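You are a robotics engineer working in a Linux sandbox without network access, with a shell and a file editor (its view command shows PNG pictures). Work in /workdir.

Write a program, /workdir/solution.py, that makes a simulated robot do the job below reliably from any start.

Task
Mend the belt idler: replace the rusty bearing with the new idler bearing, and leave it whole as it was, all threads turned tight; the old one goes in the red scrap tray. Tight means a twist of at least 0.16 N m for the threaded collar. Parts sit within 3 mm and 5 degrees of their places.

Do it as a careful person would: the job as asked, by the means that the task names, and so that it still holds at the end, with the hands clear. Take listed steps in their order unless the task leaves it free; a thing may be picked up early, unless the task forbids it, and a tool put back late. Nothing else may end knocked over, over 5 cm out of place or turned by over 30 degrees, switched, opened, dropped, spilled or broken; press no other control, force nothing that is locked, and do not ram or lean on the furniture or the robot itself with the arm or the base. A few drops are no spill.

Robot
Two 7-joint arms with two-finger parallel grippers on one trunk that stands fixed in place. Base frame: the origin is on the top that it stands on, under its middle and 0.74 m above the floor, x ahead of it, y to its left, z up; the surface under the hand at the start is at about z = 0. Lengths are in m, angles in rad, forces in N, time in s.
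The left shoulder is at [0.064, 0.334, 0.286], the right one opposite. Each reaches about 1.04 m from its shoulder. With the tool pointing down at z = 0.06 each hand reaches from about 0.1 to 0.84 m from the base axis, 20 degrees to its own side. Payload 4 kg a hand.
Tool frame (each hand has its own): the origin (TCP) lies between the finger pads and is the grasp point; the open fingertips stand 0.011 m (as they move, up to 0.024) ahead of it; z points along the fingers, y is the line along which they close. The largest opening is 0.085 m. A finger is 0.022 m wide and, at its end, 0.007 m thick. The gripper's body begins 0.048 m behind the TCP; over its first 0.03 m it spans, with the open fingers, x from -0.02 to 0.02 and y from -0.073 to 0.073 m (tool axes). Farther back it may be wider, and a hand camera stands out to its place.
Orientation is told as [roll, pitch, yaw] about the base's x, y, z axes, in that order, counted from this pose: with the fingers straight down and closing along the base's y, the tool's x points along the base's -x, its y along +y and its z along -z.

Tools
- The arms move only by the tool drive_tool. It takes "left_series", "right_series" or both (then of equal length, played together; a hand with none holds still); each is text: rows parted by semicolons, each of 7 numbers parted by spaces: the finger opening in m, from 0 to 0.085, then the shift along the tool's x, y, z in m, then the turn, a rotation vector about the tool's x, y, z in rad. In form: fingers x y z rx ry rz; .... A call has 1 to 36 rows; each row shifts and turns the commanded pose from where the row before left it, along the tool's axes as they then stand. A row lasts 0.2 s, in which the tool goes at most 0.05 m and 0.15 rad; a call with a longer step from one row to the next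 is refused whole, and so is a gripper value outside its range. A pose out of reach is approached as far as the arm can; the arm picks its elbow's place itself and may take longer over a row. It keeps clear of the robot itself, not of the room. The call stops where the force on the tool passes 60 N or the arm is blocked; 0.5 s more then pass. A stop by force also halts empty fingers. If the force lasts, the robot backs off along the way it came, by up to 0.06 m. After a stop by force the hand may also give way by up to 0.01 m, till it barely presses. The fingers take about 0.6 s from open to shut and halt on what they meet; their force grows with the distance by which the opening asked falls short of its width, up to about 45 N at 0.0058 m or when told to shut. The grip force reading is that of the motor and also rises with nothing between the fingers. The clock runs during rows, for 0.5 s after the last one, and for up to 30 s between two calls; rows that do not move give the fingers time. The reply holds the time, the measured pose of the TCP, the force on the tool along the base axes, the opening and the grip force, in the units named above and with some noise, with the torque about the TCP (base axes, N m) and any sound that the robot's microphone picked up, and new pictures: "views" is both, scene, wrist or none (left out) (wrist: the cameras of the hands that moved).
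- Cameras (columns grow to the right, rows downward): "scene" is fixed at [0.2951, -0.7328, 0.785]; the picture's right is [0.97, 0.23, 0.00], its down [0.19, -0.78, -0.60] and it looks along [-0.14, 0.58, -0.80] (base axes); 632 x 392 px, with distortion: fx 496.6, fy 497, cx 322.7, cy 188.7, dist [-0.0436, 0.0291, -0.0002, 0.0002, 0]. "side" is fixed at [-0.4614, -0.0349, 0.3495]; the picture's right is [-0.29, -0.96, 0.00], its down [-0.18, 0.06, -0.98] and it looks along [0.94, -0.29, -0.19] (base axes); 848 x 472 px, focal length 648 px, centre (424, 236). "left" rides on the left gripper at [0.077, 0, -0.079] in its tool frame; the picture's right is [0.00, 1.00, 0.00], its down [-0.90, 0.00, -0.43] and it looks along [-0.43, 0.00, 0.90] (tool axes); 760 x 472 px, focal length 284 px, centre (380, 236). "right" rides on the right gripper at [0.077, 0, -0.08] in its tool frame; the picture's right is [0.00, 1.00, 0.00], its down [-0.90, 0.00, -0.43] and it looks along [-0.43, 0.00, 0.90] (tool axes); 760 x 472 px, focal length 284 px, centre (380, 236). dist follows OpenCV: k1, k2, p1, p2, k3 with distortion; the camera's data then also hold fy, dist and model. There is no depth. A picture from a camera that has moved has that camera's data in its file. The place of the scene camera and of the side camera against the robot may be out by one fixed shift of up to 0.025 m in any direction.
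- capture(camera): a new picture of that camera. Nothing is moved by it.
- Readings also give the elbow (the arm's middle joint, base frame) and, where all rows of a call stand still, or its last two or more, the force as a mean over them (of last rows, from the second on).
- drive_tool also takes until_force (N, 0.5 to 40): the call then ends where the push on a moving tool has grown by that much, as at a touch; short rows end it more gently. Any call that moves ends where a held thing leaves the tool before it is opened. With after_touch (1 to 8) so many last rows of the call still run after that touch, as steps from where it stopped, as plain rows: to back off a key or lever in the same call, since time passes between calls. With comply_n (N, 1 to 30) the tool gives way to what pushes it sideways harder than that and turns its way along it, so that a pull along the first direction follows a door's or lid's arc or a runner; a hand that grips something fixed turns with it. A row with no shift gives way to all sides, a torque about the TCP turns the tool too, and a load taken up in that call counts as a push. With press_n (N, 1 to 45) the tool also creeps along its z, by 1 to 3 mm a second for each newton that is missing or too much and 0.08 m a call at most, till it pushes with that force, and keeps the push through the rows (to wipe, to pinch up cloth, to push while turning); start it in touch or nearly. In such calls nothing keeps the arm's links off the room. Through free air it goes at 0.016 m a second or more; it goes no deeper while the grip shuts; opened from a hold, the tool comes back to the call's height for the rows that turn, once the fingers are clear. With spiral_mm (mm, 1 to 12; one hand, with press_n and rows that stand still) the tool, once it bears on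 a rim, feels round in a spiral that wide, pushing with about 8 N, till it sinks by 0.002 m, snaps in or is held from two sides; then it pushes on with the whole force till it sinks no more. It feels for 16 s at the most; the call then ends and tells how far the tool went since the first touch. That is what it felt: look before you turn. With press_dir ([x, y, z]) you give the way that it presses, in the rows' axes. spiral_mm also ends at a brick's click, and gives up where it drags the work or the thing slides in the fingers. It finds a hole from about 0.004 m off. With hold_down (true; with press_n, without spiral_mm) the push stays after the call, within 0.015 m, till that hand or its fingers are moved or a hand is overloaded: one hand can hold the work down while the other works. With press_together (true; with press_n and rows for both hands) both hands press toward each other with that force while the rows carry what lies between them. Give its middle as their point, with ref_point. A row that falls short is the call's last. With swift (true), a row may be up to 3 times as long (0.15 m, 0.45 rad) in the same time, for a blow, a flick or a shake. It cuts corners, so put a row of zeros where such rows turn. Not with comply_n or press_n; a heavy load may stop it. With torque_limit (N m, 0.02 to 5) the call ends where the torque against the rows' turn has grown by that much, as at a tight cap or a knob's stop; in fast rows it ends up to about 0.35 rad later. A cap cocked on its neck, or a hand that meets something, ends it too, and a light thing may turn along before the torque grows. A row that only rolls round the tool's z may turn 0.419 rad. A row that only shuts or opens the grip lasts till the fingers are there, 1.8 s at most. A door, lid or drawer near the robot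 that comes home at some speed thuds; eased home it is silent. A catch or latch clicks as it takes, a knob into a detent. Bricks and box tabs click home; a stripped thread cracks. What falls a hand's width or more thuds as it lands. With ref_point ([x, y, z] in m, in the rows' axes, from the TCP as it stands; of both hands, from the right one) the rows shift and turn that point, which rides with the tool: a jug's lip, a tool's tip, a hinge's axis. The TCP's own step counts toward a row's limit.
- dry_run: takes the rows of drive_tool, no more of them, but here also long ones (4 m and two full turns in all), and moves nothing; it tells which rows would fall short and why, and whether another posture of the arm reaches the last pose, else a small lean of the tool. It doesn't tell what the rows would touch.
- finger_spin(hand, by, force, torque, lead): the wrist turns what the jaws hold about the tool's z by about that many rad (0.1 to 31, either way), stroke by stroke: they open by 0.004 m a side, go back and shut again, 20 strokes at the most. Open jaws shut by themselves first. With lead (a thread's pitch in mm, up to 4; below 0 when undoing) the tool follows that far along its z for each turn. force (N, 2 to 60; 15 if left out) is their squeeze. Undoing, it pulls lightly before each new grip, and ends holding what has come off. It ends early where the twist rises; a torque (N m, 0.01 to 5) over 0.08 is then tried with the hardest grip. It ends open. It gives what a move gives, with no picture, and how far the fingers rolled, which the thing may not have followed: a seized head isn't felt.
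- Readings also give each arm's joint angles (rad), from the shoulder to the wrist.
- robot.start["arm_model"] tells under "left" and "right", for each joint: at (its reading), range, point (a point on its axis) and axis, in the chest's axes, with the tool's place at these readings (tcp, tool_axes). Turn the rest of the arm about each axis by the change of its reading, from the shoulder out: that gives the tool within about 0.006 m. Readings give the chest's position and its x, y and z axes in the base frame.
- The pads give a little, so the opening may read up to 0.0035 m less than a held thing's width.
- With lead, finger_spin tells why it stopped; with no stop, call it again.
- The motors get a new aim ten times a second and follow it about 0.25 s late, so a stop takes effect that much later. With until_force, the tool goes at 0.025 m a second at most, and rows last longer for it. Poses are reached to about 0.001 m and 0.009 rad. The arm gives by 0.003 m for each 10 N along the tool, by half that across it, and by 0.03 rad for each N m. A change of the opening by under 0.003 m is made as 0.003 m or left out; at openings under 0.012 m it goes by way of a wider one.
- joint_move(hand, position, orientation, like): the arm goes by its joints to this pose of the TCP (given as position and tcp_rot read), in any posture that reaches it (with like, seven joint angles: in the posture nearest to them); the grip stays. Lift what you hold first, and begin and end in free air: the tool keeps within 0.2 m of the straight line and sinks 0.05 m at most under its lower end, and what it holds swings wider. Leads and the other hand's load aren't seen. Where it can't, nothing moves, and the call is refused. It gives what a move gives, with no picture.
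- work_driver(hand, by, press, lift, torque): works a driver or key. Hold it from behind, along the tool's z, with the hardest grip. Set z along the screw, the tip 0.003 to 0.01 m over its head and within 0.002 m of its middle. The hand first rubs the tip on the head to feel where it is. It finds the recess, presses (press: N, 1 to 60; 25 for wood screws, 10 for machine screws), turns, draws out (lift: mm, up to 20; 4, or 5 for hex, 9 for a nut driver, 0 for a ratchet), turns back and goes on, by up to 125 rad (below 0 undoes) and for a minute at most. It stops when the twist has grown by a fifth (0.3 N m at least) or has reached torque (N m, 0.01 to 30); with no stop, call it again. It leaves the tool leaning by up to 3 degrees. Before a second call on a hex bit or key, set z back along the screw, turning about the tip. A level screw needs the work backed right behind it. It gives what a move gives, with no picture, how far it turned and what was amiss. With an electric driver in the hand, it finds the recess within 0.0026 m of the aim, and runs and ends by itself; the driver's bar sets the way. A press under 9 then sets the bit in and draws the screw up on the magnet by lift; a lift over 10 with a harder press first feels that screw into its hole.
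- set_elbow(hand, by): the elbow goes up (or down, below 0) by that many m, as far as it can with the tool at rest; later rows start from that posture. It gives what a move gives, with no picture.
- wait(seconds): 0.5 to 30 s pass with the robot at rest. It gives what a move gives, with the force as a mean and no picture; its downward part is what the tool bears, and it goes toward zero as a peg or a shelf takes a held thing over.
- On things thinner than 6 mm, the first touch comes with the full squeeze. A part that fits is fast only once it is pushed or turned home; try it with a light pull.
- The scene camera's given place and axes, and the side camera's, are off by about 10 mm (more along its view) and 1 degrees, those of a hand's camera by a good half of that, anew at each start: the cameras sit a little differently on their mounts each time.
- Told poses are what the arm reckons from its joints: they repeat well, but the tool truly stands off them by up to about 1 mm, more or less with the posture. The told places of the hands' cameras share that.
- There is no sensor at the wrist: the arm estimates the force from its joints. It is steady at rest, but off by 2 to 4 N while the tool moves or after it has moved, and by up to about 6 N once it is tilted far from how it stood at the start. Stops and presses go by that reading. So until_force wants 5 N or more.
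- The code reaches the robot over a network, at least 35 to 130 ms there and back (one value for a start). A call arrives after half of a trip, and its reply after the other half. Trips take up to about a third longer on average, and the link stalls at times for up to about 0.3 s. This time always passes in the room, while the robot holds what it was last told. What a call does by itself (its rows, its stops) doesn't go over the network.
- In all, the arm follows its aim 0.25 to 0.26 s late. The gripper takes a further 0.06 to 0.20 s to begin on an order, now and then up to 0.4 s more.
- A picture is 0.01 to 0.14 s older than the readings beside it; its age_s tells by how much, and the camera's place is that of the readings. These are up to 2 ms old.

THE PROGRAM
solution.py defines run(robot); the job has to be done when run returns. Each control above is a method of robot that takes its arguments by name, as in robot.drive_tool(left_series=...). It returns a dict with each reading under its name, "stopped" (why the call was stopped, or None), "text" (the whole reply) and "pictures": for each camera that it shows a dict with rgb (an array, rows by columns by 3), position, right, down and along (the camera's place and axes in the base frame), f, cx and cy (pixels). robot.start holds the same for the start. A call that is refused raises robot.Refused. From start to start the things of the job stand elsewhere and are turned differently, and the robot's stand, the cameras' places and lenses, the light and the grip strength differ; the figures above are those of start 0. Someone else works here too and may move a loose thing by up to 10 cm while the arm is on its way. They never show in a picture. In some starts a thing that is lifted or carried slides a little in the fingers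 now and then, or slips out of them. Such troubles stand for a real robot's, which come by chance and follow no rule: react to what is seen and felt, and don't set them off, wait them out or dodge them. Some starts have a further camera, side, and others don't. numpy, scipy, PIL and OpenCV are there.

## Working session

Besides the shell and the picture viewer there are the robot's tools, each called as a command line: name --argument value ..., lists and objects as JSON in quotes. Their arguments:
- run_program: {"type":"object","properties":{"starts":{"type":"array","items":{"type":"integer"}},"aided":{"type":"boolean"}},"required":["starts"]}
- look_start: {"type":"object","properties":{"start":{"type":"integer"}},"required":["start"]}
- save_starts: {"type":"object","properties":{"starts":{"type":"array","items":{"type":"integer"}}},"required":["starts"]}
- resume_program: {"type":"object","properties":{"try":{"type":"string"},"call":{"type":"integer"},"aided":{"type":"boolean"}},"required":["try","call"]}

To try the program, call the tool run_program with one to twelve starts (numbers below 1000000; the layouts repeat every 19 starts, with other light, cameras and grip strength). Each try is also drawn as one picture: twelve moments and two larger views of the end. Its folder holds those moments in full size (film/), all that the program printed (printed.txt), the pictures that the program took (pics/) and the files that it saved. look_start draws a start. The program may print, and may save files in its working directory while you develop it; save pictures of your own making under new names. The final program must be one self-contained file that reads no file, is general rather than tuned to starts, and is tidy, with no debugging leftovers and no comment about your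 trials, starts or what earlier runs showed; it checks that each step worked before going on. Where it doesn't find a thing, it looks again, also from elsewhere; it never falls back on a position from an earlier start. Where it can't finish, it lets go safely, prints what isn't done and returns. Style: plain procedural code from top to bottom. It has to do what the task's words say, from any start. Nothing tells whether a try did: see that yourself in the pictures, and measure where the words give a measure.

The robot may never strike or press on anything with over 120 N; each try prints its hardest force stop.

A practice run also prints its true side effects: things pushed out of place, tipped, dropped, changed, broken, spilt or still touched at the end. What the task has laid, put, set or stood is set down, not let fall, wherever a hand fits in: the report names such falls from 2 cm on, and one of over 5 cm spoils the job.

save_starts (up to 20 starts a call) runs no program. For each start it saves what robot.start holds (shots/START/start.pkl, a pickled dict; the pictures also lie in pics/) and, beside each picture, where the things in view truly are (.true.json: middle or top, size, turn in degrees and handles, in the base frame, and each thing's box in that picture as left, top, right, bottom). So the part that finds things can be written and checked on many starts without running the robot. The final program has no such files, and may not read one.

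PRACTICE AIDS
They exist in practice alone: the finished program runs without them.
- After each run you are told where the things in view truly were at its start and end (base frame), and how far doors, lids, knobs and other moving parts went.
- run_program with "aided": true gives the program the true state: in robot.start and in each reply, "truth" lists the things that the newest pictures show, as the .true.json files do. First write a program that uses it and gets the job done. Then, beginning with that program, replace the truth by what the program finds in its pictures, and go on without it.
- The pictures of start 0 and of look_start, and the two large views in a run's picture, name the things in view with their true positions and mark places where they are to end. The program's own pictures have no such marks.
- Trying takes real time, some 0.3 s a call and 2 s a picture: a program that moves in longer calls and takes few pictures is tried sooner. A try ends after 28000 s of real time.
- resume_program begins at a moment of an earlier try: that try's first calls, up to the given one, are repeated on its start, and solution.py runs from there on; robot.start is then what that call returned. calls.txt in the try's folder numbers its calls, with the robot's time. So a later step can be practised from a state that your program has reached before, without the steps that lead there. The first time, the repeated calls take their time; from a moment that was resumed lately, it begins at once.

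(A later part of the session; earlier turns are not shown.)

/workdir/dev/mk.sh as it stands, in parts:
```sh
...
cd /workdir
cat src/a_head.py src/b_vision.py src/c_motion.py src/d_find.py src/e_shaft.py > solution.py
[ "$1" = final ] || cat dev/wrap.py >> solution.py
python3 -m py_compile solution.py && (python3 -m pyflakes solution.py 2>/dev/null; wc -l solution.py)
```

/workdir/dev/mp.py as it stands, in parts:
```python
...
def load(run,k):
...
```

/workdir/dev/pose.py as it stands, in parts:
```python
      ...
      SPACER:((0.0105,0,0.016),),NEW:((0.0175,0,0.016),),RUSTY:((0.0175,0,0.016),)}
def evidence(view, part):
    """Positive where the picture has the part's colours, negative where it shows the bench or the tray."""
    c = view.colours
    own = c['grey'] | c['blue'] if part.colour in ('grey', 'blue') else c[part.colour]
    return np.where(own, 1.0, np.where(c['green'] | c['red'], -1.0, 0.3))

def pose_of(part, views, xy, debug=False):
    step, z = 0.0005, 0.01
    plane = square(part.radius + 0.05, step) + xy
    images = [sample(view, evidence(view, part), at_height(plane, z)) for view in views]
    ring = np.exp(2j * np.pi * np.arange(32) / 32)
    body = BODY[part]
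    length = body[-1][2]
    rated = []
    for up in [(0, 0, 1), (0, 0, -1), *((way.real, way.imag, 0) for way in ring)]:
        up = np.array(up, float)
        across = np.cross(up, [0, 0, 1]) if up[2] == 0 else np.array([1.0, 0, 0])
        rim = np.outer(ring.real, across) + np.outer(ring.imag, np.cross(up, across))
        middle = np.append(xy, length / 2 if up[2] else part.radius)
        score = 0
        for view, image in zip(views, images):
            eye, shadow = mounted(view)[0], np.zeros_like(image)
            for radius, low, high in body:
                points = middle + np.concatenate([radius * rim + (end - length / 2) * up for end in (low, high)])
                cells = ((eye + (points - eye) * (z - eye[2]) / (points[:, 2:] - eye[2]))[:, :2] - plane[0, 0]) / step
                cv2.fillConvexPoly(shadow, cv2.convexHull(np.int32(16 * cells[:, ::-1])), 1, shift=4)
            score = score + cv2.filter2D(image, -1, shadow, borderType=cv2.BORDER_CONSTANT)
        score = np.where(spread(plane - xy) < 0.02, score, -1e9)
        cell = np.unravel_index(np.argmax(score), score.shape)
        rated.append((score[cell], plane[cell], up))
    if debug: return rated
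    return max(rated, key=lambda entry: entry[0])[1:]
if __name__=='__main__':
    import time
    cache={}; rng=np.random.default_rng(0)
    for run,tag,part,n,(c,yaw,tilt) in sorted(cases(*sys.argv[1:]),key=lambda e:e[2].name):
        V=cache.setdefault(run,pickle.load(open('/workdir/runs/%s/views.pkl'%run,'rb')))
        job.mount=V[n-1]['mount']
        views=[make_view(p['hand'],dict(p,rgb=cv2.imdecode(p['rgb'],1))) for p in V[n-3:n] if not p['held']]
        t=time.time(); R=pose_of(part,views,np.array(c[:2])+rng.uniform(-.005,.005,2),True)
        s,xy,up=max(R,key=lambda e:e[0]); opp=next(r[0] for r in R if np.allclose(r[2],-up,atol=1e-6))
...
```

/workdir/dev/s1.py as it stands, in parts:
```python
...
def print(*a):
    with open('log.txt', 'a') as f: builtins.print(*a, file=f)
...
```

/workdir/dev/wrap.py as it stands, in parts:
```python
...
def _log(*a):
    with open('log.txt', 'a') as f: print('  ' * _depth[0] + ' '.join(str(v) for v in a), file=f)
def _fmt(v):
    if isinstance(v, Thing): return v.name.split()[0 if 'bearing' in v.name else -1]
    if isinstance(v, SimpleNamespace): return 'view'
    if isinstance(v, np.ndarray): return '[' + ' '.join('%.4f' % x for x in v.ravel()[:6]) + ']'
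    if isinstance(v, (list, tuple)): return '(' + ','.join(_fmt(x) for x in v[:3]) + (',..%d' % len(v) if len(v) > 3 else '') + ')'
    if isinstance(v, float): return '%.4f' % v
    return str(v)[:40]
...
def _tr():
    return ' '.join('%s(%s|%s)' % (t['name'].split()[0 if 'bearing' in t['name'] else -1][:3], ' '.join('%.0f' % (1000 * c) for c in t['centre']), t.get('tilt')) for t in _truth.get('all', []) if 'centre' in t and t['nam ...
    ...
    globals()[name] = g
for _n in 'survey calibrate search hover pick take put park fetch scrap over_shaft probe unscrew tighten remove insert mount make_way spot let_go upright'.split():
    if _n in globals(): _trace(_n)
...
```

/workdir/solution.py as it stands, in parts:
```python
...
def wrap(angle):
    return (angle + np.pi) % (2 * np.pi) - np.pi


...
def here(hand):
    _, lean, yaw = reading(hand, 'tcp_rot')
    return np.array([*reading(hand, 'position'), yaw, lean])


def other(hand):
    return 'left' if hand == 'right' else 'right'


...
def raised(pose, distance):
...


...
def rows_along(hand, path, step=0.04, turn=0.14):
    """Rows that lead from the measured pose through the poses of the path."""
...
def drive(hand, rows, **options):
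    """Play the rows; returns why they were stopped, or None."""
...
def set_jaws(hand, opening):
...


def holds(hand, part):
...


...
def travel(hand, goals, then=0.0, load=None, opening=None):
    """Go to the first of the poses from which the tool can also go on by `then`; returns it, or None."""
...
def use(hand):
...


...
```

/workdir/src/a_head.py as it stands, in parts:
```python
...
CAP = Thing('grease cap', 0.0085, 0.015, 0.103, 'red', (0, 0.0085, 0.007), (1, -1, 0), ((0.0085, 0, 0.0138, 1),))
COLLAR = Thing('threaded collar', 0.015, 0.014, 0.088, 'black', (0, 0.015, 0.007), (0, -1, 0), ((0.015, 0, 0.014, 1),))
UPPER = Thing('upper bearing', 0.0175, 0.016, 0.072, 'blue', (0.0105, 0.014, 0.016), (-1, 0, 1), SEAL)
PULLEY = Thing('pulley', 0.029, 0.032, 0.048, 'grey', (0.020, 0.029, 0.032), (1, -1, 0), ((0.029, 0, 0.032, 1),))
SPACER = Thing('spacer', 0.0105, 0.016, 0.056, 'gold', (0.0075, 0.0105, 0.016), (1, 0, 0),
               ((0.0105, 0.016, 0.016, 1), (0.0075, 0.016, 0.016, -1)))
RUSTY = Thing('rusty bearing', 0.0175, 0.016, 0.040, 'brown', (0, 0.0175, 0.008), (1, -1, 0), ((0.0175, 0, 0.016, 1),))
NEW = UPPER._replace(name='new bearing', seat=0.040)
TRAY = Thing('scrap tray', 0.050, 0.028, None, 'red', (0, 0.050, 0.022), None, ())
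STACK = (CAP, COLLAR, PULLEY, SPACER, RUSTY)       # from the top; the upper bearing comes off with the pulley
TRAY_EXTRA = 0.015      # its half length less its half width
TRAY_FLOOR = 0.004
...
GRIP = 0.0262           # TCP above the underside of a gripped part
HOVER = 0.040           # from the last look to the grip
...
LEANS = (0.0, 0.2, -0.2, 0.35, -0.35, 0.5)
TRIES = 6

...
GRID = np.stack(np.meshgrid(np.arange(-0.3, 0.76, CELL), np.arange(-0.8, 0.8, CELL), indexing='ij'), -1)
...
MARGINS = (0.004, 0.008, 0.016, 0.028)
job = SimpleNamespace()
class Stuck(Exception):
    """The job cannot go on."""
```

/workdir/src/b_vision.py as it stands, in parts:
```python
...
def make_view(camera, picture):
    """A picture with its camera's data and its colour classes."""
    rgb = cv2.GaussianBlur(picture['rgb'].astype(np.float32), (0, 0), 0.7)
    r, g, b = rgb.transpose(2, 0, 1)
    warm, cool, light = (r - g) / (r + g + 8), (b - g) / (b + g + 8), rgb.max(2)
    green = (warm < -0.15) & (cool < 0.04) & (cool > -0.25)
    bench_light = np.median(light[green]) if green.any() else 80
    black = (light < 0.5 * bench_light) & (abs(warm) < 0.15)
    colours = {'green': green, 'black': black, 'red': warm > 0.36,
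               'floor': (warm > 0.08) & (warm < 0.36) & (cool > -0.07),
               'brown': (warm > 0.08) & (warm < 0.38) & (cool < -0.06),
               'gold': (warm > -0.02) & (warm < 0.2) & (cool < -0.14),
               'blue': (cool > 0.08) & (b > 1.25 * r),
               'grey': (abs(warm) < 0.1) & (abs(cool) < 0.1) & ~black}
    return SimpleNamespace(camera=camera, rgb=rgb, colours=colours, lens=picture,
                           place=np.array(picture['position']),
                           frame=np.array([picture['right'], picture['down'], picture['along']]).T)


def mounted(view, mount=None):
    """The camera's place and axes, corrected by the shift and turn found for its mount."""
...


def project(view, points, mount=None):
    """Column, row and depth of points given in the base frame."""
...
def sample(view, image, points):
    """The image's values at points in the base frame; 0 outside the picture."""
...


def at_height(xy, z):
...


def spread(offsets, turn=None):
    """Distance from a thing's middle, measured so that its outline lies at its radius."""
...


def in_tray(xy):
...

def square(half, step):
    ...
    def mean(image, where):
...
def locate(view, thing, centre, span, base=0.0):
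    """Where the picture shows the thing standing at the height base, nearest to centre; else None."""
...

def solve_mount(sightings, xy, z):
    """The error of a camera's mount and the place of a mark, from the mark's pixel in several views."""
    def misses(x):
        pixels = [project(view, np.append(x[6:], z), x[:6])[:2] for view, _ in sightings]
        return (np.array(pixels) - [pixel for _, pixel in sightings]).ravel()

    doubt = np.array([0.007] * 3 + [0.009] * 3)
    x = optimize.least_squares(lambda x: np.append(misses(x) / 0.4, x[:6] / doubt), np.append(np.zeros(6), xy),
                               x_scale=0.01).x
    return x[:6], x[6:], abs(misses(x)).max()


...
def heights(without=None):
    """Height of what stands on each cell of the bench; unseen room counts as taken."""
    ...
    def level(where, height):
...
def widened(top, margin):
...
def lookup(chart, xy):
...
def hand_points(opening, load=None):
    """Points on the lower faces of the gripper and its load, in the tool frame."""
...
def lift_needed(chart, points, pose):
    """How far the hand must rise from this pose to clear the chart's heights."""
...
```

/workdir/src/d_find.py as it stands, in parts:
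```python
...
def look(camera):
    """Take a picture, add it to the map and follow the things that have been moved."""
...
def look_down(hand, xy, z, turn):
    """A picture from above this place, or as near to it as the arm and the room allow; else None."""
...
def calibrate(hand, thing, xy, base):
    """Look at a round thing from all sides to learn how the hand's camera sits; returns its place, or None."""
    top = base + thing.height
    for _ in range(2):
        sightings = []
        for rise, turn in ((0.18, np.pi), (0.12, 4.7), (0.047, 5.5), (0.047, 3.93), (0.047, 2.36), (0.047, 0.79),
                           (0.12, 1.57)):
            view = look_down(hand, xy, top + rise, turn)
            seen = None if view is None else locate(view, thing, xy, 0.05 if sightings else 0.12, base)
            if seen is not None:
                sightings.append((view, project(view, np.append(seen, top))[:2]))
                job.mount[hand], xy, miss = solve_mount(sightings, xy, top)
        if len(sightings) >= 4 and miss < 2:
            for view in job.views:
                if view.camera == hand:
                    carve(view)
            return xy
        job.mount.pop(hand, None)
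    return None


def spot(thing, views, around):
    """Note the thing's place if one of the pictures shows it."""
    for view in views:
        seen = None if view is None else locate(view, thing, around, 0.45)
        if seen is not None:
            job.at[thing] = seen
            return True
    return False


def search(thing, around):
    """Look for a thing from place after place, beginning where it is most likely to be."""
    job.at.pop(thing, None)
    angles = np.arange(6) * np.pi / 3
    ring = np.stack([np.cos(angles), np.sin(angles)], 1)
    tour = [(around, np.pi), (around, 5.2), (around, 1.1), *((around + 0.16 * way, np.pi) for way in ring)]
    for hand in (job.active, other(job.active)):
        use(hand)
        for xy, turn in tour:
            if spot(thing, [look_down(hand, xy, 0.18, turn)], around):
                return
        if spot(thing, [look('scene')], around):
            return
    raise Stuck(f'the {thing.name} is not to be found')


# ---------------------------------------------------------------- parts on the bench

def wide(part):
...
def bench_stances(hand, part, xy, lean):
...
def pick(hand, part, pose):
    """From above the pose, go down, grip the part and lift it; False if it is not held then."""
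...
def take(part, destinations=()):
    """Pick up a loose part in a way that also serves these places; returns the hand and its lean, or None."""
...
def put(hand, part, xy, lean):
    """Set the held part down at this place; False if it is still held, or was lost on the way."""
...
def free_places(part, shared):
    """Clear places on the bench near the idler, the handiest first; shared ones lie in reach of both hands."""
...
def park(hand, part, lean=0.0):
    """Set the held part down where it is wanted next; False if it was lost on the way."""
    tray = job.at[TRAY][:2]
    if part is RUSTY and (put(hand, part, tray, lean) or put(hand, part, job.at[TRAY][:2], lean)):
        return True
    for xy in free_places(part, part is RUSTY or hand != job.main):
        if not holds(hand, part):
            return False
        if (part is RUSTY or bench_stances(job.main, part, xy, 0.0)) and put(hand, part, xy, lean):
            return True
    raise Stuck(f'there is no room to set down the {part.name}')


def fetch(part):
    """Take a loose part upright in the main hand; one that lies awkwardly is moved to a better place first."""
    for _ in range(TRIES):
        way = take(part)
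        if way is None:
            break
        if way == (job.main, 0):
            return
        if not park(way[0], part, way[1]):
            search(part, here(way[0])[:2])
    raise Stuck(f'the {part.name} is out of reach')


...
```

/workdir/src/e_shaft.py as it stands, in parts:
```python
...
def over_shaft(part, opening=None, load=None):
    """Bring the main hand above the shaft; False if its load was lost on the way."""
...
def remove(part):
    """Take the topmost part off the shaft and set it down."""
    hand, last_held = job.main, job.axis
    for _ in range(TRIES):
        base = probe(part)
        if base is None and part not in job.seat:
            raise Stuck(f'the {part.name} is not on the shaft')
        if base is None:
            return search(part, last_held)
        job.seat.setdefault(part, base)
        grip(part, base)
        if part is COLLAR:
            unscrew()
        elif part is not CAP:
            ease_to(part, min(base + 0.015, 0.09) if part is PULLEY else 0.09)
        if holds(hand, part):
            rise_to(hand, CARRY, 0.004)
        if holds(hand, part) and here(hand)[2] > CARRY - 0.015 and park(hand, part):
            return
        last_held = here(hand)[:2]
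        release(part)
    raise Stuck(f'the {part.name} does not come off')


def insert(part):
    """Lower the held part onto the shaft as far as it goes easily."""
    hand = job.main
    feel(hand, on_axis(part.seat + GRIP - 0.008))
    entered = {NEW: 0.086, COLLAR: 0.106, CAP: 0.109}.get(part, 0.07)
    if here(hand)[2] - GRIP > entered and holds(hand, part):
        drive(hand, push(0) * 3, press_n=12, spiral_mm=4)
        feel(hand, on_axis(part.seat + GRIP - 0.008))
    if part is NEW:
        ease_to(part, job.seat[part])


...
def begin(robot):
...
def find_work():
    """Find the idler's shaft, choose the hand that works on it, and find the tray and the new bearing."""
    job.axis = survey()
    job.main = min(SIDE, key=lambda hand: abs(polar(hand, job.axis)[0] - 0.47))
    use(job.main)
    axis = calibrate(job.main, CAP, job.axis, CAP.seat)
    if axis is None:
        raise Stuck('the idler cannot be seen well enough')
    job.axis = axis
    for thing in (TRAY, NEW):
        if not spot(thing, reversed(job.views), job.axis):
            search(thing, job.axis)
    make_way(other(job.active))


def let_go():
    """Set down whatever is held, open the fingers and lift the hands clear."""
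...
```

View /workdir/view/lie.png

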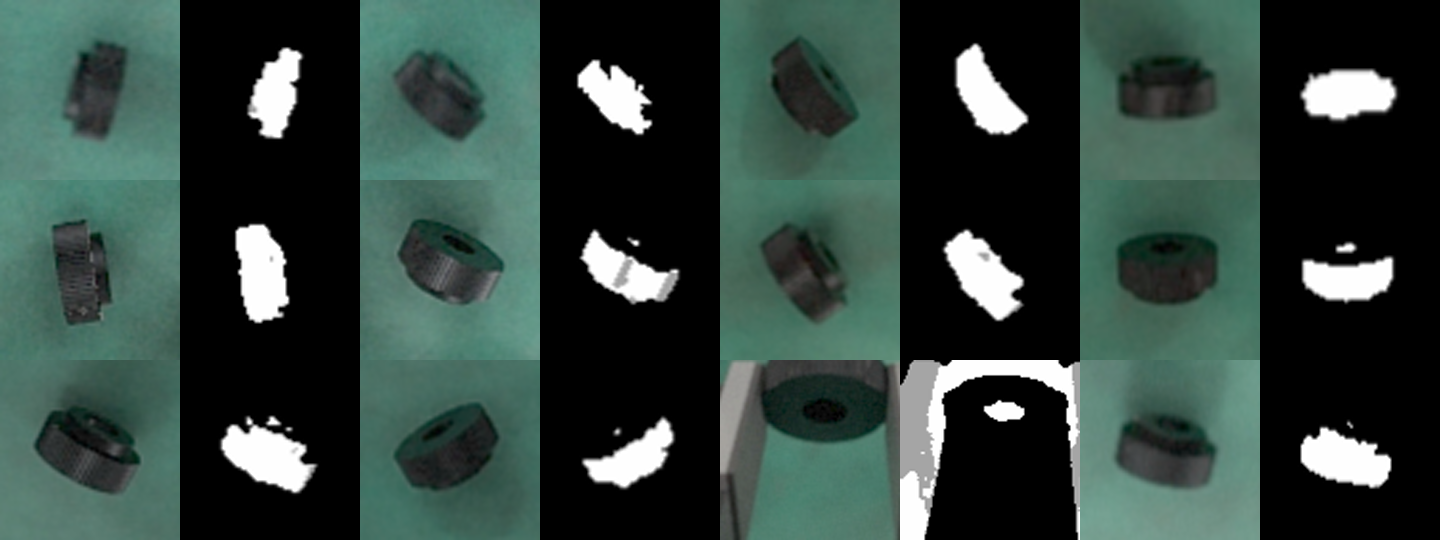

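```bash
cd /workdir; python3 - <<'EOF'
def sub(f,a,b):
    s=open('src/'+f).read(); assert s.count(a)==1,(f,a,s.count(a)); open('src/'+f,'w').write(s.replace(a,b))
sub('a_head.py',"TRAY_EXTRA = 0.015 ","""# Parts that have a right way up, as cylinders: (radius, lower z, upper z).
ONE_WAY = {CAP: ((0.0085, 0, 0.015),), COLLAR: ((0.010, 0, 0.004), (0.015, 0.004, 0.014)),
           PULLEY: ((0.028, 0, 0.032), (0.0175, 0.032, 0.040))}
TRAY_EXTRA = 0.015 """)
sub('a_head.py',"TRIES = 6","TIPPING = 1.0           # lean with which a part is set down so that it falls onto its next face\nTRIES = 6")
sub('b_vision.py',"""    black = (light < 0.5 * bench_light) & (abs(warm) < 0.15)
    colours = {'green': green, 'black': black,""","""    dark = light < 0.5 * bench_light
    black = dark & (abs(warm) < 0.15)
    colours = {'green': green, 'dark': dark, 'black': black,""")
sub('b_vision.py','''def solve_mount(''','''def evidence(view, part):
    """1 where the picture has the part's colours, -1 where it shows the lit bench or tray."""
    colours = view.colours
    steel = colours['grey'] | colours['blue']
    own = {'grey': steel, 'blue': steel, 'black': colours['dark']}.get(part.colour, colours[part.colour])
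    return np.where(own, 1, -np.float32((colours['green'] | colours['red']) & ~colours['dark']))


def stray(part, views, around):
    """A place nearby where the part's colours have turned up on what was bare; else None."""
    top = heights()
    places = GRID[(job.bench[0] | in_tray(GRID)) & (top == 0) & (spread(GRID - around) < 0.12)]
    points, score = at_height(places, 0.008), np.zeros(len(places))
    for view in views:
        rays = np.linspace(points, mounted(view)[0], 50)
        in_sight = (lookup(top, rays[..., :2]) <= rays[..., 2] + 0.002).all(0)
        score += in_sight * sample(view, cv2.GaussianBlur(evidence(view, part), (0, 0), 2.5), points)
    return places[np.argmax(score)] if np.any(score > 1.4) else None


def rim(up):
    """Unit vectors all round an axis that is upright or level."""
    across = np.cross(up, [0, 1, 0] if up[2] else [0, 0, 1])
    angle = np.linspace(0, 2 * np.pi, 32, endpoint=False)
    return np.outer(np.cos(angle), across) + np.outer(np.sin(angle), np.cross(up, across))


def pose_of(part, views, xy):
    """Match the part's shape to its silhouettes; returns its middle and the direction of its top."""
    body = ONE_WAY.get(part, ((part.radius, 0, part.height),))
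    step, half, floor = 0.0005, body[-1][2] / 2, TRAY_FLOOR * in_tray(xy)
    plane = square(2 * part.radius + 0.04, step) + xy
    images = [sample(view, evidence(view, part), at_height(plane, 0.01)) for view in views]
    rated = []
    for up in np.array([[0, 0, 1], [0, 0, -1], *rim([0, 0, 1])]):
        middle, score = np.array([0, 0, floor + (half if up[2] else part.radius)]), 0
        for view, image in zip(views, images):
            eye, shadow = mounted(view)[0] - [*xy, 0], np.zeros_like(image)
            for radius, *ends in body:
                rays = np.concatenate([middle + radius * rim(up) + (end - half) * up for end in ends]) - eye
                cells = (eye + rays * (0.01 - eye[2]) / rays[:, 2:])[:, 1::-1] / step + len(plane) // 2
                cv2.fillConvexPoly(shadow, cv2.convexHull(np.int32(16 * cells)), 1, shift=4)
            score += cv2.filter2D(image, -1, shadow, borderType=cv2.BORDER_CONSTANT)
        score[spread(plane - xy) > part.radius + 0.01] = -np.inf
        rated.append((score.max(), middle + [*plane.reshape(-1, 2)[np.argmax(score)], 0], up))
    _, middle, up = max(rated, key=lambda entry: entry[0])
    if part is CAP and closedness(views, middle, up) < closedness(views, middle, -up):
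        up = -up
    return middle[:2], up


def closedness(views, middle, out):
    """How bright the middle of one end of the cap is against its rim: about 1 if closed, far less if open."""
    end = middle + out * CAP.height / 2
    ratios = []
    for view in views:
        sight = mounted(view)[0] - end
        if sight @ out > 0.2 * np.linalg.norm(sight):
            inner, outer = (sample(view, view.rgb[..., 0], end + radius * rim(out)) for radius in (0.0015, 0.0065))
            ratios.append(np.mean(inner) / (np.median(outer) + 1))
    return np.mean(ratios) if ratios else 0.8


def solve_mount(''')
s=open('src/d_find.py').read()
i=s.index('def search('); j=s.index('# ---------------------------------------------------------------- parts on the bench')
s=s[:i]+'''def hunt(thing, around):
    """Look for a thing from place after place; returns where it is and whether it was seen to stand."""
    angles = np.arange(6) * np.pi / 3
    for hand in (job.active, other(job.active)):
        use(hand)
        for xy in (around, *(around + 0.16 * np.stack([np.cos(angles), np.sin(angles)], 1))):
            views = []
            for view in filter(None, (look_down(hand, xy, 0.18, turn) for turn in (np.pi, 5.2, 1.1))):
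                views.append(view)
                seen = locate(view, thing, around, 0.45)
                if seen is not None:
                    return seen, True
            seen = None if thing is TRAY else stray(thing, views, xy)
            if seen is not None:
                return seen, False
    raise Stuck(f'the {thing.name} is not to be found')


def search(thing, around, dropped=False):
    """Note where a thing is; a part that has fallen over is stood the right way up first."""
    for _ in range(TRIES):
        job.at.pop(thing, None)
        xy, standing = hunt(thing, around)
        up = [0, 0, 1]
        if (dropped and thing in ONE_WAY) or not (standing or (thing is RUSTY and in_tray(xy))):
            views = [look_down(job.active, xy, 0.055 + 2 * thing.radius, turn) for turn in (0.79, 2.36, 3.93, 5.5)]
            xy, up = pose_of(thing, list(filter(None, views)) or [job.views[-1]], xy)
        if up[2] > 0 or (up[2] and thing not in ONE_WAY):
            job.at[thing] = xy
            return
        turn_over(job.active, thing, xy, up)
        around, dropped = here(job.active)[:2], True
    raise Stuck(f'the {thing.name} cannot be stood up')


'''+s[j:]
i=s.index('def spot('); j=s.index('def hunt(')
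s=s[:i]+s[j:]
i=s.index('def fetch(')
s=s[:i]+'''def turn_over(hand, part, xy, up):
    """Grip a part that lies on its side or head, and set it down leaning so that it tips over."""
    if up[2]:
        poses = [pose for lean in (-0.35, -0.2) for pose in bench_stances(hand, part, xy, lean)[:6]]
    else:
        chart, points = widened(heights(), MARGINS[0]), hand_points(wide(part))
        z = TRAY_FLOOR * in_tray(xy) + GRIP + np.clip(part.radius - 0.01, 0, 0.008)
        poses = [np.array([*(xy + shift * part.height * up[:2]), z, np.arctan2(up[1], up[0]) + turn, 0])
                 for turn in (np.pi, 0) for shift in (0, 0.25, -0.25, 0.5, -0.5)]
        poses = sorted((pose for pose in poses if lift_needed(chart, points, pose) < HOVER),
                       key=lambda pose: max(lift_needed(chart, points, pose), 0))
    above = HOVER + part.radius
    goal = travel(hand, [raised(pose, above) for pose in poses], above, opening=wide(part))
    if goal is None:
        raise Stuck(f'the {part.name} has fallen where it cannot be gripped')
    if pick(hand, part, raised(goal, -above)):
        park(hand, part, TIPPING)


def fetch(part):
    """Take a loose part upright in the main hand; one that lies awkwardly is moved to a better place first."""
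    for _ in range(TRIES):
        way = take(part)
        if way is None:
            break
        if way == (job.main, 0):
            return
        if not park(way[0], part, way[1]):
            search(part, here(way[0])[:2], dropped=True)
    raise Stuck(f'the {part.name} is out of reach')


def scrap():
    """See that the rusty bearing is in the tray; it may have to go from hand to hand by way of the bench."""
    around = job.at[RUSTY]
    for _ in range(TRIES):
        search(RUSTY, around)
        if in_tray(job.at[RUSTY]):
            return
        way = take(RUSTY, [job.at[TRAY][:2]]) or take(RUSTY)
        if way is None:
            break
        park(way[0], RUSTY, way[1])
        around = here(way[0])[:2]
    raise Stuck('the rusty bearing cannot be brought to the tray')


'''
open('src/d_find.py','w').write(s)
sub('d_find.py',"""    tray = job.at[TRAY][:2]
    if part is RUSTY and (put(hand, part, tray, lean) or put(hand, part, job.at[TRAY][:2], lean)):
        return True
""","""    if part is RUSTY and any(holds(hand, part) and put(hand, part, job.at[TRAY][:2], lean) for _ in range(2)):
        return True
""")
sub('d_find.py',"    for _ in range(2):\n        sightings","    for _ in range(2):\n        sightings")
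sub('e_shaft.py',"return search(part, last_held)","return search(part, last_held, dropped=True)")
sub('e_shaft.py',"            search(part, last_held)\n","            search(part, last_held, dropped=True)\n")
sub('e_shaft.py',"{NEW: 0.086, COLLAR","{NEW: 0.086, UPPER: 0.086, COLLAR")
sub('e_shaft.py',"""        if not spot(thing, reversed(job.views), job.axis):
            search(thing, job.axis)
""","""        sightings = (locate(view, thing, job.axis, 0.45) for view in reversed(job.views))
        seen = next((at for at in sightings if at is not None), None)
        job.at[thing] = hunt(thing, job.axis)[0] if seen is None else seen
""")
s=open('dev/wrap.py').read()
s=s.replace("make_way spot let_go upright'","make_way let_go hunt pose_of turn_over closedness'")
open('dev/wrap.py','w').write(s)
EOF
cat > dev/x21.py <<'EOF'

def _run(robot):
    begin(robot); find_work()
    for part in STACK: remove(part)
    hand=job.main
    rng=np.random.default_rng(int(1e6*abs(job.axis[0]))%1000)
    for k in range(10):
        part=(CAP,COLLAR,SPACER,NEW,PULLEY)[k%5]
        try:
            fetch(part)
            if not over_shaft(part,load=part): continue
            xy=next(free_places(part,False)); f=rng.uniform(0.1,0.8)
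            goal=here(hand); goal[:2]+=f*(xy-job.axis)
            drive(hand,rows_along(hand,[goal]))
            off=spread(here(hand)[:2]-job.axis)
            set_jaws(hand,wide(part))
            look(hand); _log('EXP drop',part.name,'off %.3f'%off,_tr())
            search(part,here(hand)[:2],True)
            look(hand); _log('EXP done',part.name,_fmt(job.at[part]),_tr())
        except Stuck as e:
            _log('EXP stuck',e); break
    let_go()
EOF
dev/mk.sh; cat dev/x21.py >> solution.py
```

```text
1108 solution.py
```

run_program --starts '[50,46,40,41,52,55]' --aided true

```text
start 50: the program ran to its end; ended at 981 s after 796 calls; force stops 0; side effects: id pulley was dropped, not set down; id new was dropped, not set down; id nut was dropped, not set down; picture: runs/024_start50/film.png
truly, at the start (base frame, m): idler bearing middle [0.108, -0.093, 0.008], turned -114.0 degrees; idler pulley middle [0.18, -0.04, 0.064], turned -90.0 degrees; idler bearing middle [0.18, -0.04, 0.08], turned -90.0 degrees; threaded collar middle [0.18, -0.04, 0.095], turned -90.0 degrees; grease cap middle [0.18, -0.04, 0.111], turned -90.0 degrees; rusty bearing middle [0.18, -0.04, 0.048], turned -90.0 degrees; red scrap tray top [0.3, -0.082, 0.004], turned 55.0 degrees; leaflet middle [0.509, -0.069, 0.133], turned -89.0 degrees; scrap tray middle [0.3, -0.082, 0.014], turned 55.0 degrees
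truly, at the end (base frame, m): idler bearing middle [0.386, 0.074, 0.018], turned 26.0 degrees; bearing spacer middle [0.076, -0.039, 0.008], turned -82.0 degrees; idler pulley middle [0.065, -0.138, 0.028], turned -60.0 degrees; idler bearing middle [0.079, -0.13, 0.028], turned -60.0 degrees; threaded collar middle [0.192, -0.181, 0.007], turned 116.0 degrees; grease cap middle [0.161, -0.142, 0.008], turned 155.0 degrees; rusty bearing middle [0.298, -0.08, 0.012], turned -74.0 degrees; red scrap tray top [0.3, -0.082, 0.004], turned 55.0 degrees; scrap tray middle [0.3, -0.082, 0.014], turned 55.0 degrees; leaflet middle [0.509, -0.069, 0.133], turned -89.0 degrees

start 46: the program ran to its end; ended at 417 s after 272 calls; force stops 0; side effects: none; picture: runs/024_start46/film.png
truly, at the start (base frame, m): idler bearing middle [0.279, 0.104, 0.008], turned 141.0 degrees; idler pulley middle [0.18, 0.06, 0.064], turned -90.0 degrees; idler bearing middle [0.18, 0.06, 0.08], turned -90.0 degrees; threaded collar middle [0.18, 0.06, 0.095], turned -90.0 degrees; grease cap middle [0.18, 0.06, 0.111], turned -90.0 degrees; red scrap tray top [0.245, -0.136, 0.004], turned 20.0 degrees; leaflet middle [0.484, 0.135, 0.133], turned -92.0 degrees; scrap tray middle [0.245, -0.136, 0.014], turned 20.0 degrees
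truly, at the end (base frame, m): idler bearing middle [0.279, 0.104, 0.008], turned 141.0 degrees; bearing spacer middle [0.196, -0.012, 0.008], turned -98.0 degrees; idler pulley middle [0.068, 0.124, 0.016], turned -75.0 degrees; idler bearing middle [0.068, 0.124, 0.032], turned -46.0 degrees; threaded collar middle [0.252, -0.004, 0.007], turned -133.0 degrees; grease cap middle [-0.055, -0.228, 0.009], turned 70.0 degrees; rusty bearing middle [0.239, -0.134, 0.012], turned -74.0 degrees; red scrap tray top [0.239, -0.147, 0.004], turned 34.0 degrees; scrap tray middle [0.239, -0.147, 0.014], turned 34.0 degrees; leaflet middle [0.484, 0.135, 0.133], turned -92.0 degrees

start 40: the program ran to its end; ended at 388 s after 240 calls; force stops 0; side effects: none; picture: runs/024_start40/film.png
truly, at the start (base frame, m): idler bearing middle [0.185, 0.092, 0.008], turned -72.0 degrees; idler pulley middle [0.18, 0.16, 0.064], turned -90.0 degrees; idler bearing middle [0.18, 0.16, 0.08], turned -90.0 degrees; threaded collar middle [0.18, 0.16, 0.095], turned -90.0 degrees; grease cap middle [0.18, 0.16, 0.111], turned -90.0 degrees; red scrap tray top [0.163, -0.078, 0.004], turned 110.0 degrees; leaflet middle [0.462, 0.213, 0.133], turned -81.0 degrees; scrap tray middle [0.163, -0.078, 0.014], turned 110.0 degrees
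truly, at the end (base frame, m): idler bearing middle [0.185, 0.092, 0.008], turned -72.0 degrees; idler pulley middle [0.276, 0.052, 0.016], turned -29.0 degrees; idler bearing middle [0.275, 0.052, 0.032], turned -15.0 degrees; threaded collar middle [0.277, 0.145, 0.007], turned -27.0 degrees; grease cap middle [0.054, 0.039, 0.009], turned -143.0 degrees; rusty bearing middle [0.163, -0.074, 0.012], turned -126.0 degrees; red scrap tray top [0.163, -0.078, 0.004], turned 110.0 degrees; scrap tray middle [0.163, -0.078, 0.014], turned 110.0 degrees; leaflet middle [0.462, 0.213, 0.133], turned -81.0 degrees

start 41: the program ran to its end; ended at 784 s after 562 calls; force stops 0; side effects: none; picture: runs/024_start41/film.png
truly, at the start (base frame, m): idler bearing middle [0.108, 0.06, 0.008], turned 18.0 degrees; idler pulley middle [0.18, 0.16, 0.064], turned -90.0 degrees; idler bearing middle [0.18, 0.16, 0.08], turned -90.0 degrees; threaded collar middle [0.18, 0.16, 0.095], turned -90.0 degrees; grease cap middle [0.18, 0.16, 0.111], turned -90.0 degrees; rusty bearing middle [0.18, 0.16, 0.048], turned -90.0 degrees; red scrap tray top [0.13, -0.12, 0.004], turned -90.0 degrees; leaflet middle [0.509, 0.075, 0.133], turned -92.0 degrees; scrap tray middle [0.13, -0.12, 0.014], turned -90.0 degrees
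truly, at the end (base frame, m): idler bearing middle [0.108, 0.06, 0.008], turned 18.0 degrees; bearing spacer middle [0.213, 0.142, 0.011], turned -3.0 degrees; idler pulley middle [0.197, 0.026, 0.016], turned -99.0 degrees; idler bearing middle [0.196, 0.026, 0.032], turned -40.0 degrees; threaded collar middle [0.279, 0.138, 0.007], turned 149.0 degrees; grease cap middle [0.116, 0.126, 0.008], turned -58.0 degrees; rusty bearing middle [0.318, 0.093, 0.008], turned -21.0 degrees; red scrap tray top [0.13, -0.12, 0.004], turned -90.0 degrees; leaflet middle [0.509, 0.075, 0.133], turned -92.0 degrees; scrap tray middle [0.13, -0.12, 0.014], turned -90.0 degrees

start 52: the program ran to its end; ended at 398 s after 279 calls; force stops 0; side effects: none; picture: runs/024_start52/film.png
truly, at the start (base frame, m): idler bearing middle [0.326, -0.195, 0.008], turned -5.0 degrees; idler pulley middle [0.226, -0.255, 0.064], turned -45.0 degrees; idler bearing middle [0.226, -0.255, 0.08], turned -45.0 degrees; threaded collar middle [0.226, -0.255, 0.095], turned -45.0 degrees; grease cap middle [0.226, -0.255, 0.111], turned -45.0 degrees; rusty bearing middle [0.226, -0.255, 0.048], turned -45.0 degrees; red scrap tray top [0.389, -0.488, 0.004], turned -45.0 degrees; scrap tray middle [0.389, -0.488, 0.014], turned -45.0 degrees; leaflet middle [0.436, -0.07, 0.133], turned -51.0 degrees
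truly, at the end (base frame, m): idler bearing middle [0.326, -0.195, 0.008], turned -5.0 degrees; bearing spacer middle [0.269, -0.196, 0.008], turned 41.0 degrees; idler pulley middle [0.38, -0.268, 0.016], turned -93.0 degrees; idler bearing middle [0.38, -0.268, 0.032], turned -74.0 degrees; threaded collar middle [0.257, -0.145, 0.007], turned -179.0 degrees; grease cap middle [0.401, -0.398, 0.009], turned -116.0 degrees; rusty bearing middle [0.228, -0.074, 0.008], turned -87.0 degrees; red scrap tray top [0.389, -0.488, 0.004], turned -45.0 degrees; leaflet middle [0.436, -0.07, 0.133], turned -51.0 degrees; scrap tray middle [0.389, -0.488, 0.014], turned -45.0 degrees

start 55: the program ran to its end; ended at 635 s after 427 calls; force stops 0; side effects: none; picture: runs/024_start55/film.png
truly, at the start (base frame, m): idler bearing middle [0.146, 0.006, 0.008], turned -116.0 degrees; idler pulley middle [0.18, 0.06, 0.064], turned -90.0 degrees; idler bearing middle [0.18, 0.06, 0.08], turned -90.0 degrees; threaded collar middle [0.18, 0.06, 0.095], turned -90.0 degrees; grease cap middle [0.18, 0.06, 0.111], turned -90.0 degrees; red scrap tray top [0.317, -0.11, 0.004], turned 97.0 degrees; leaflet middle [0.501, 0.062, 0.133], turned -87.0 degrees; scrap tray middle [0.317, -0.11, 0.014], turned 97.0 degrees
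truly, at the end (base frame, m): idler bearing middle [0.383, 0.183, 0.008], turned -126.0 degrees; bearing spacer middle [0.204, 0.016, 0.008], turned -99.0 degrees; idler pulley middle [0.166, 0.015, 0.028], turned -12.0 degrees; idler bearing middle [0.162, -0.001, 0.028], turned 156.0 degrees; threaded collar middle [0.256, 0.045, 0.007], turned -110.0 degrees; grease cap middle [0.34, 0.057, 0.008], turned 62.0 degrees; rusty bearing middle [0.316, -0.099, 0.012], turned 2.0 degrees; red scrap tray top [0.317, -0.11, 0.004], turned 97.0 degrees; scrap tray middle [0.317, -0.11, 0.014], turned 97.0 degrees; leaflet middle [0.506, 0.061, 0.133], turned -88.0 degrees
```

```bash
cd /workdir; cat > dev/dr.py <<'EOF'
import sys,re,glob
key={'grease':'cap','threaded':'col','spacer':'bea','new':'idl','pulley':'pul'}
for f in sorted(glob.glob('/workdir/runs/%s*/log.txt'%sys.argv[1])):
    print('==',f.split('/')[-2],end=''); k=None
    for l in open(f):
        s=l.strip(); w=s.split()
        if not w: continue
        if s.startswith('EXP drop'):
            k=key[w[2]]; print('\n',w[2][:6],re.search(r'off (\S+)',s)[1],end=' ')
        if k is None: continue
        if s.startswith('#') and ' pic ' in s: tr=re.findall(k+r'\(([^)]*)\)',s); pic=w[2]
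        if s.startswith('< hunt'): print('| true',tr[:1],'hunt',w[2:],end=' ')
        if s.startswith('< pose_of'): print('pose@%s'%pic,' '.join(w[2:]).replace('0000','').replace('00 ',' '),end=' ')
        if s.startswith('< closed'): print('c'+w[2][:4],end=' ')
        if s.startswith('< pick') and w[2]=='False': print('MISS',end=' ')
        if s.startswith('EXP done'): print('DONE',tr[:1],end='')
        if s.startswith('EXP stuck'): print(s,tr[:1],pic,end='')
        if 'passed its limit' in s or 'Error' in s: print(s[:80],end='')
    print()
EOF
python3 dev/dr.py 024 | sed "s/'//g"
```

```text
== 024_start40
 grease 0.010 | true [54 39 9|90] hunt [([0.0566, 0.0410],True)] c0.80 c1.17 pose@19 ([0.0551 0.0385],[0.8315 0.5556 -0.]) EXP stuck the grease cap has fallen where it cannot be gripped [54 39 9|90] 19
== 024_start41
 grease 0.031 | true [223 123 8|180] hunt [([0.2243, 0.1206],True)] c0.21 c0.80 pose@22 ([0.2238 0.1216],[-0. -0. -1.]) | true [125 124 9|90] hunt [([0.1269, 0.1222],True)] c0.90 c1.17 pose@28 ([0.1259 0.1227],[-0.9808 0.1951 -0.]) | true [116 128 8|180] hunt [([0.1177, 0.1272],True)] c0.19 c0.80 pose@34 ([0.1172 0.1277],[-0. -0. -1.]) | true [285 237 9|90] hunt [([0.2866, 0.2352],True)] c0.57 c1.02 pose@40 ([0.2861 0.2357],[0. 1. -0.]) | true [116 126 8|0] hunt [([0.1170, 0.1244],True)] c1.06 c0.80 pose@46 ([0.1170 0.1249],[0. 0. 1.]) DONE [116 126 8|0]
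 thread 0.024 | true [] hunt [([0.3547, 0.1564],True)] pose@54 ([0.3547 0.1554],[0. 0. -1.]) | true [279 138 7|0] hunt [([0.2799, 0.1354],True)] pose@60 ([0.2804 0.1369],[0. 0. 1.]) DONE [279 138 7|0]
 spacer 0.053 | true [213 142 11|90] hunt [([0.2160, 0.1400],False)] pose@70 ([0.2145 0.1415],[-0. -1. 0.]) EXP stuck the spacer has fallen where it cannot be gripped [213 142 11|90] 70
== 024_start46
 grease 0.029 | true [-55 -228 9|90] hunt [([0.3247, -0.1698],True)] c0.90 c0.99 pose@22 ([0.3122 -0.1563],[0.8315 0.5556 -0.]) MISS | true [-55 -228 9|90] hunt [([0.1880, -0.1520],False)] c0.78 c0.80 pose@29 ([0.1725 -0.1435],[-0. -0. -1.]) EXP stuck the grease cap has fallen where it cannot be gripped [-55 -228 9|90] 29
== 024_start50
 grease 0.029 | true [141 -293 8|180] hunt [([0.1417, -0.2935],True)] c0.67 c0.80 pose@22 ([0.1422 -0.2940],[-0. -0. -1.]) | true [171 -138 9|90] hunt [([0.1709, -0.1383],True)] c1.07 c1.01 pose@28 ([0.1704 -0.1383],[-1. 0. 0.]) | true [162 -141 8|180] hunt [([0.1623, -0.1400],True)] c0.97 c0.80 pose@33 ([0.1438 -0.1400],[0.8315 -0.5556 0.]) MISS | true [91 -139 8|180] hunt [([0.0908, -0.1388],True)] c0.18 c0.80 pose@37 ([0.0908 -0.1388],[-0. -0. -1.]) | true [170 -134 9|90] hunt [([0.1698, -0.1336],True)] c0.80 c1.00 pose@42 ([0.1693 -0.1336],[1. -0. -0.]) | true [163 -140 8|0] hunt [([0.1627, -0.1397],True)] c1.10 c0.80 pose@47 ([0.1627 -0.1402],[0. 0. 1.]) DONE [163 -140 8|0]
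 thread 0.083 | true [] hunt [([0.1643, -0.1184],True)] pose@54 ([0.1633 -0.1179],[0. 0. -1.]) | true [192 -181 7|0] hunt [([0.1924, -0.1808],True)] pose@59 ([0.1924 -0.1808],[0. 0. 1.]) DONE [192 -181 7|0]
 spacer 0.010 | true [76 -39 8|0] hunt [([0.0776, -0.0403],True)] DONE [76 -39 8|0]
 new 0.059 | true [386 74 18|90] hunt [([0.1840, -0.0080],False)] pose@71 ([0.1735 -0.0095],[0. 0. 1.]) DONE [386 74 18|90]
 pulley 0.014 | true [87 -133 24|180] hunt [([0.0834, -0.1325],True)] pose@79 ([0.0869 -0.1330],[0. 0. -1.]) | true [65 -138 28|90] hunt [([0.1640, 0.0120],False)] pose@88 ([0.18 0.0060],[-1. 0. 0.]) EXP stuck the pulley has fallen where it cannot be gripped [65 -138 28|90] 88
== 024_start52
 grease 0.028 | true [401 -398 9|90] hunt [([0.3995, -0.3983],True)] c0.80 c0.70 pose@23 ([0.3990 -0.3983],[0.9239 -0.3827 0.]) EXP stuck the grease cap has fallen where it cannot be gripped [401 -398 9|90] 23
== 024_start55
 grease 0.029 | true [340 57 8|0] hunt [([0.3409, 0.0559],True)] c1.15 c0.80 pose@32 ([0.3414 0.0574],[0. 0. 1.]) DONE [340 57 8|0]
 thread 0.036 | true [256 45 7|0] hunt [([0.2568, 0.0452],True)] pose@40 ([0.2578 0.0452],[0. 0. 1.]) DONE [256 45 7|0]
 spacer 0.009 | true [204 16 8|0] hunt [([0.2048, 0.0171],True)] DONE [204 16 8|0]
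 new 0.017 | true [383 183 8|0] hunt [([0.3825, 0.1809],True)] DONE [383 183 8|0]
 pulley 0.024 | true [166 15 28|90] hunt [([0.1640, -0.0080],False)] pose@60 ([0.1755 0.0225],[0.9808 -0.1951 0.]) EXP stuck the pulley has fallen where it cannot be gripped [166 15 28|90] 60
```

```bash
cd /workdir; grep -c 'left the tool' runs/02[1-4]*/log.txt | grep -v ':0'; cat > dev/cp.py <<'EOF'
import sys; sys.path.insert(0,'/workdir/dev')
from mp import *
rows=[]
for run,k,c in [('024_start41',28,(.125,.124)),('024_start41',40,(.285,.237)),('024_start50',28,(.171,-.138)),('024_start50',42,(.170,-.134)),('024_start50',22,(.141,-.293)),('024_start40',19,(.054,.039))]:
    V=pickle.load(open('/workdir/runs/%s/views.pkl'%run,'rb')); row=[]
    for p in V[k-3:k+1]:
        job.mount=p['mount']; rgb=cv2.imdecode(p['rgb'],1); v=make_view(p['hand'],dict(p,rgb=rgb))
        u,w,d=project(v,np.array([*c,.0085])); h=int(0.018*284/d)
        row.append(cv2.resize(cv2.getRectSubPix(rgb,(2*h,2*h),(float(u),float(w))),(160,160),interpolation=cv2.INTER_CUBIC))
    rows.append(np.hstack(row))
cv2.imwrite('/workdir/view/lie.png',np.hstack([np.vstack(rows[:3]),np.vstack(rows[3:6])])[:,:,::-1])
EOF
python3 dev/cp.py
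```

```text
runs/021_start11/log.txt:2
runs/022_start51/log.txt:2
runs/024_start55/log.txt:1
```

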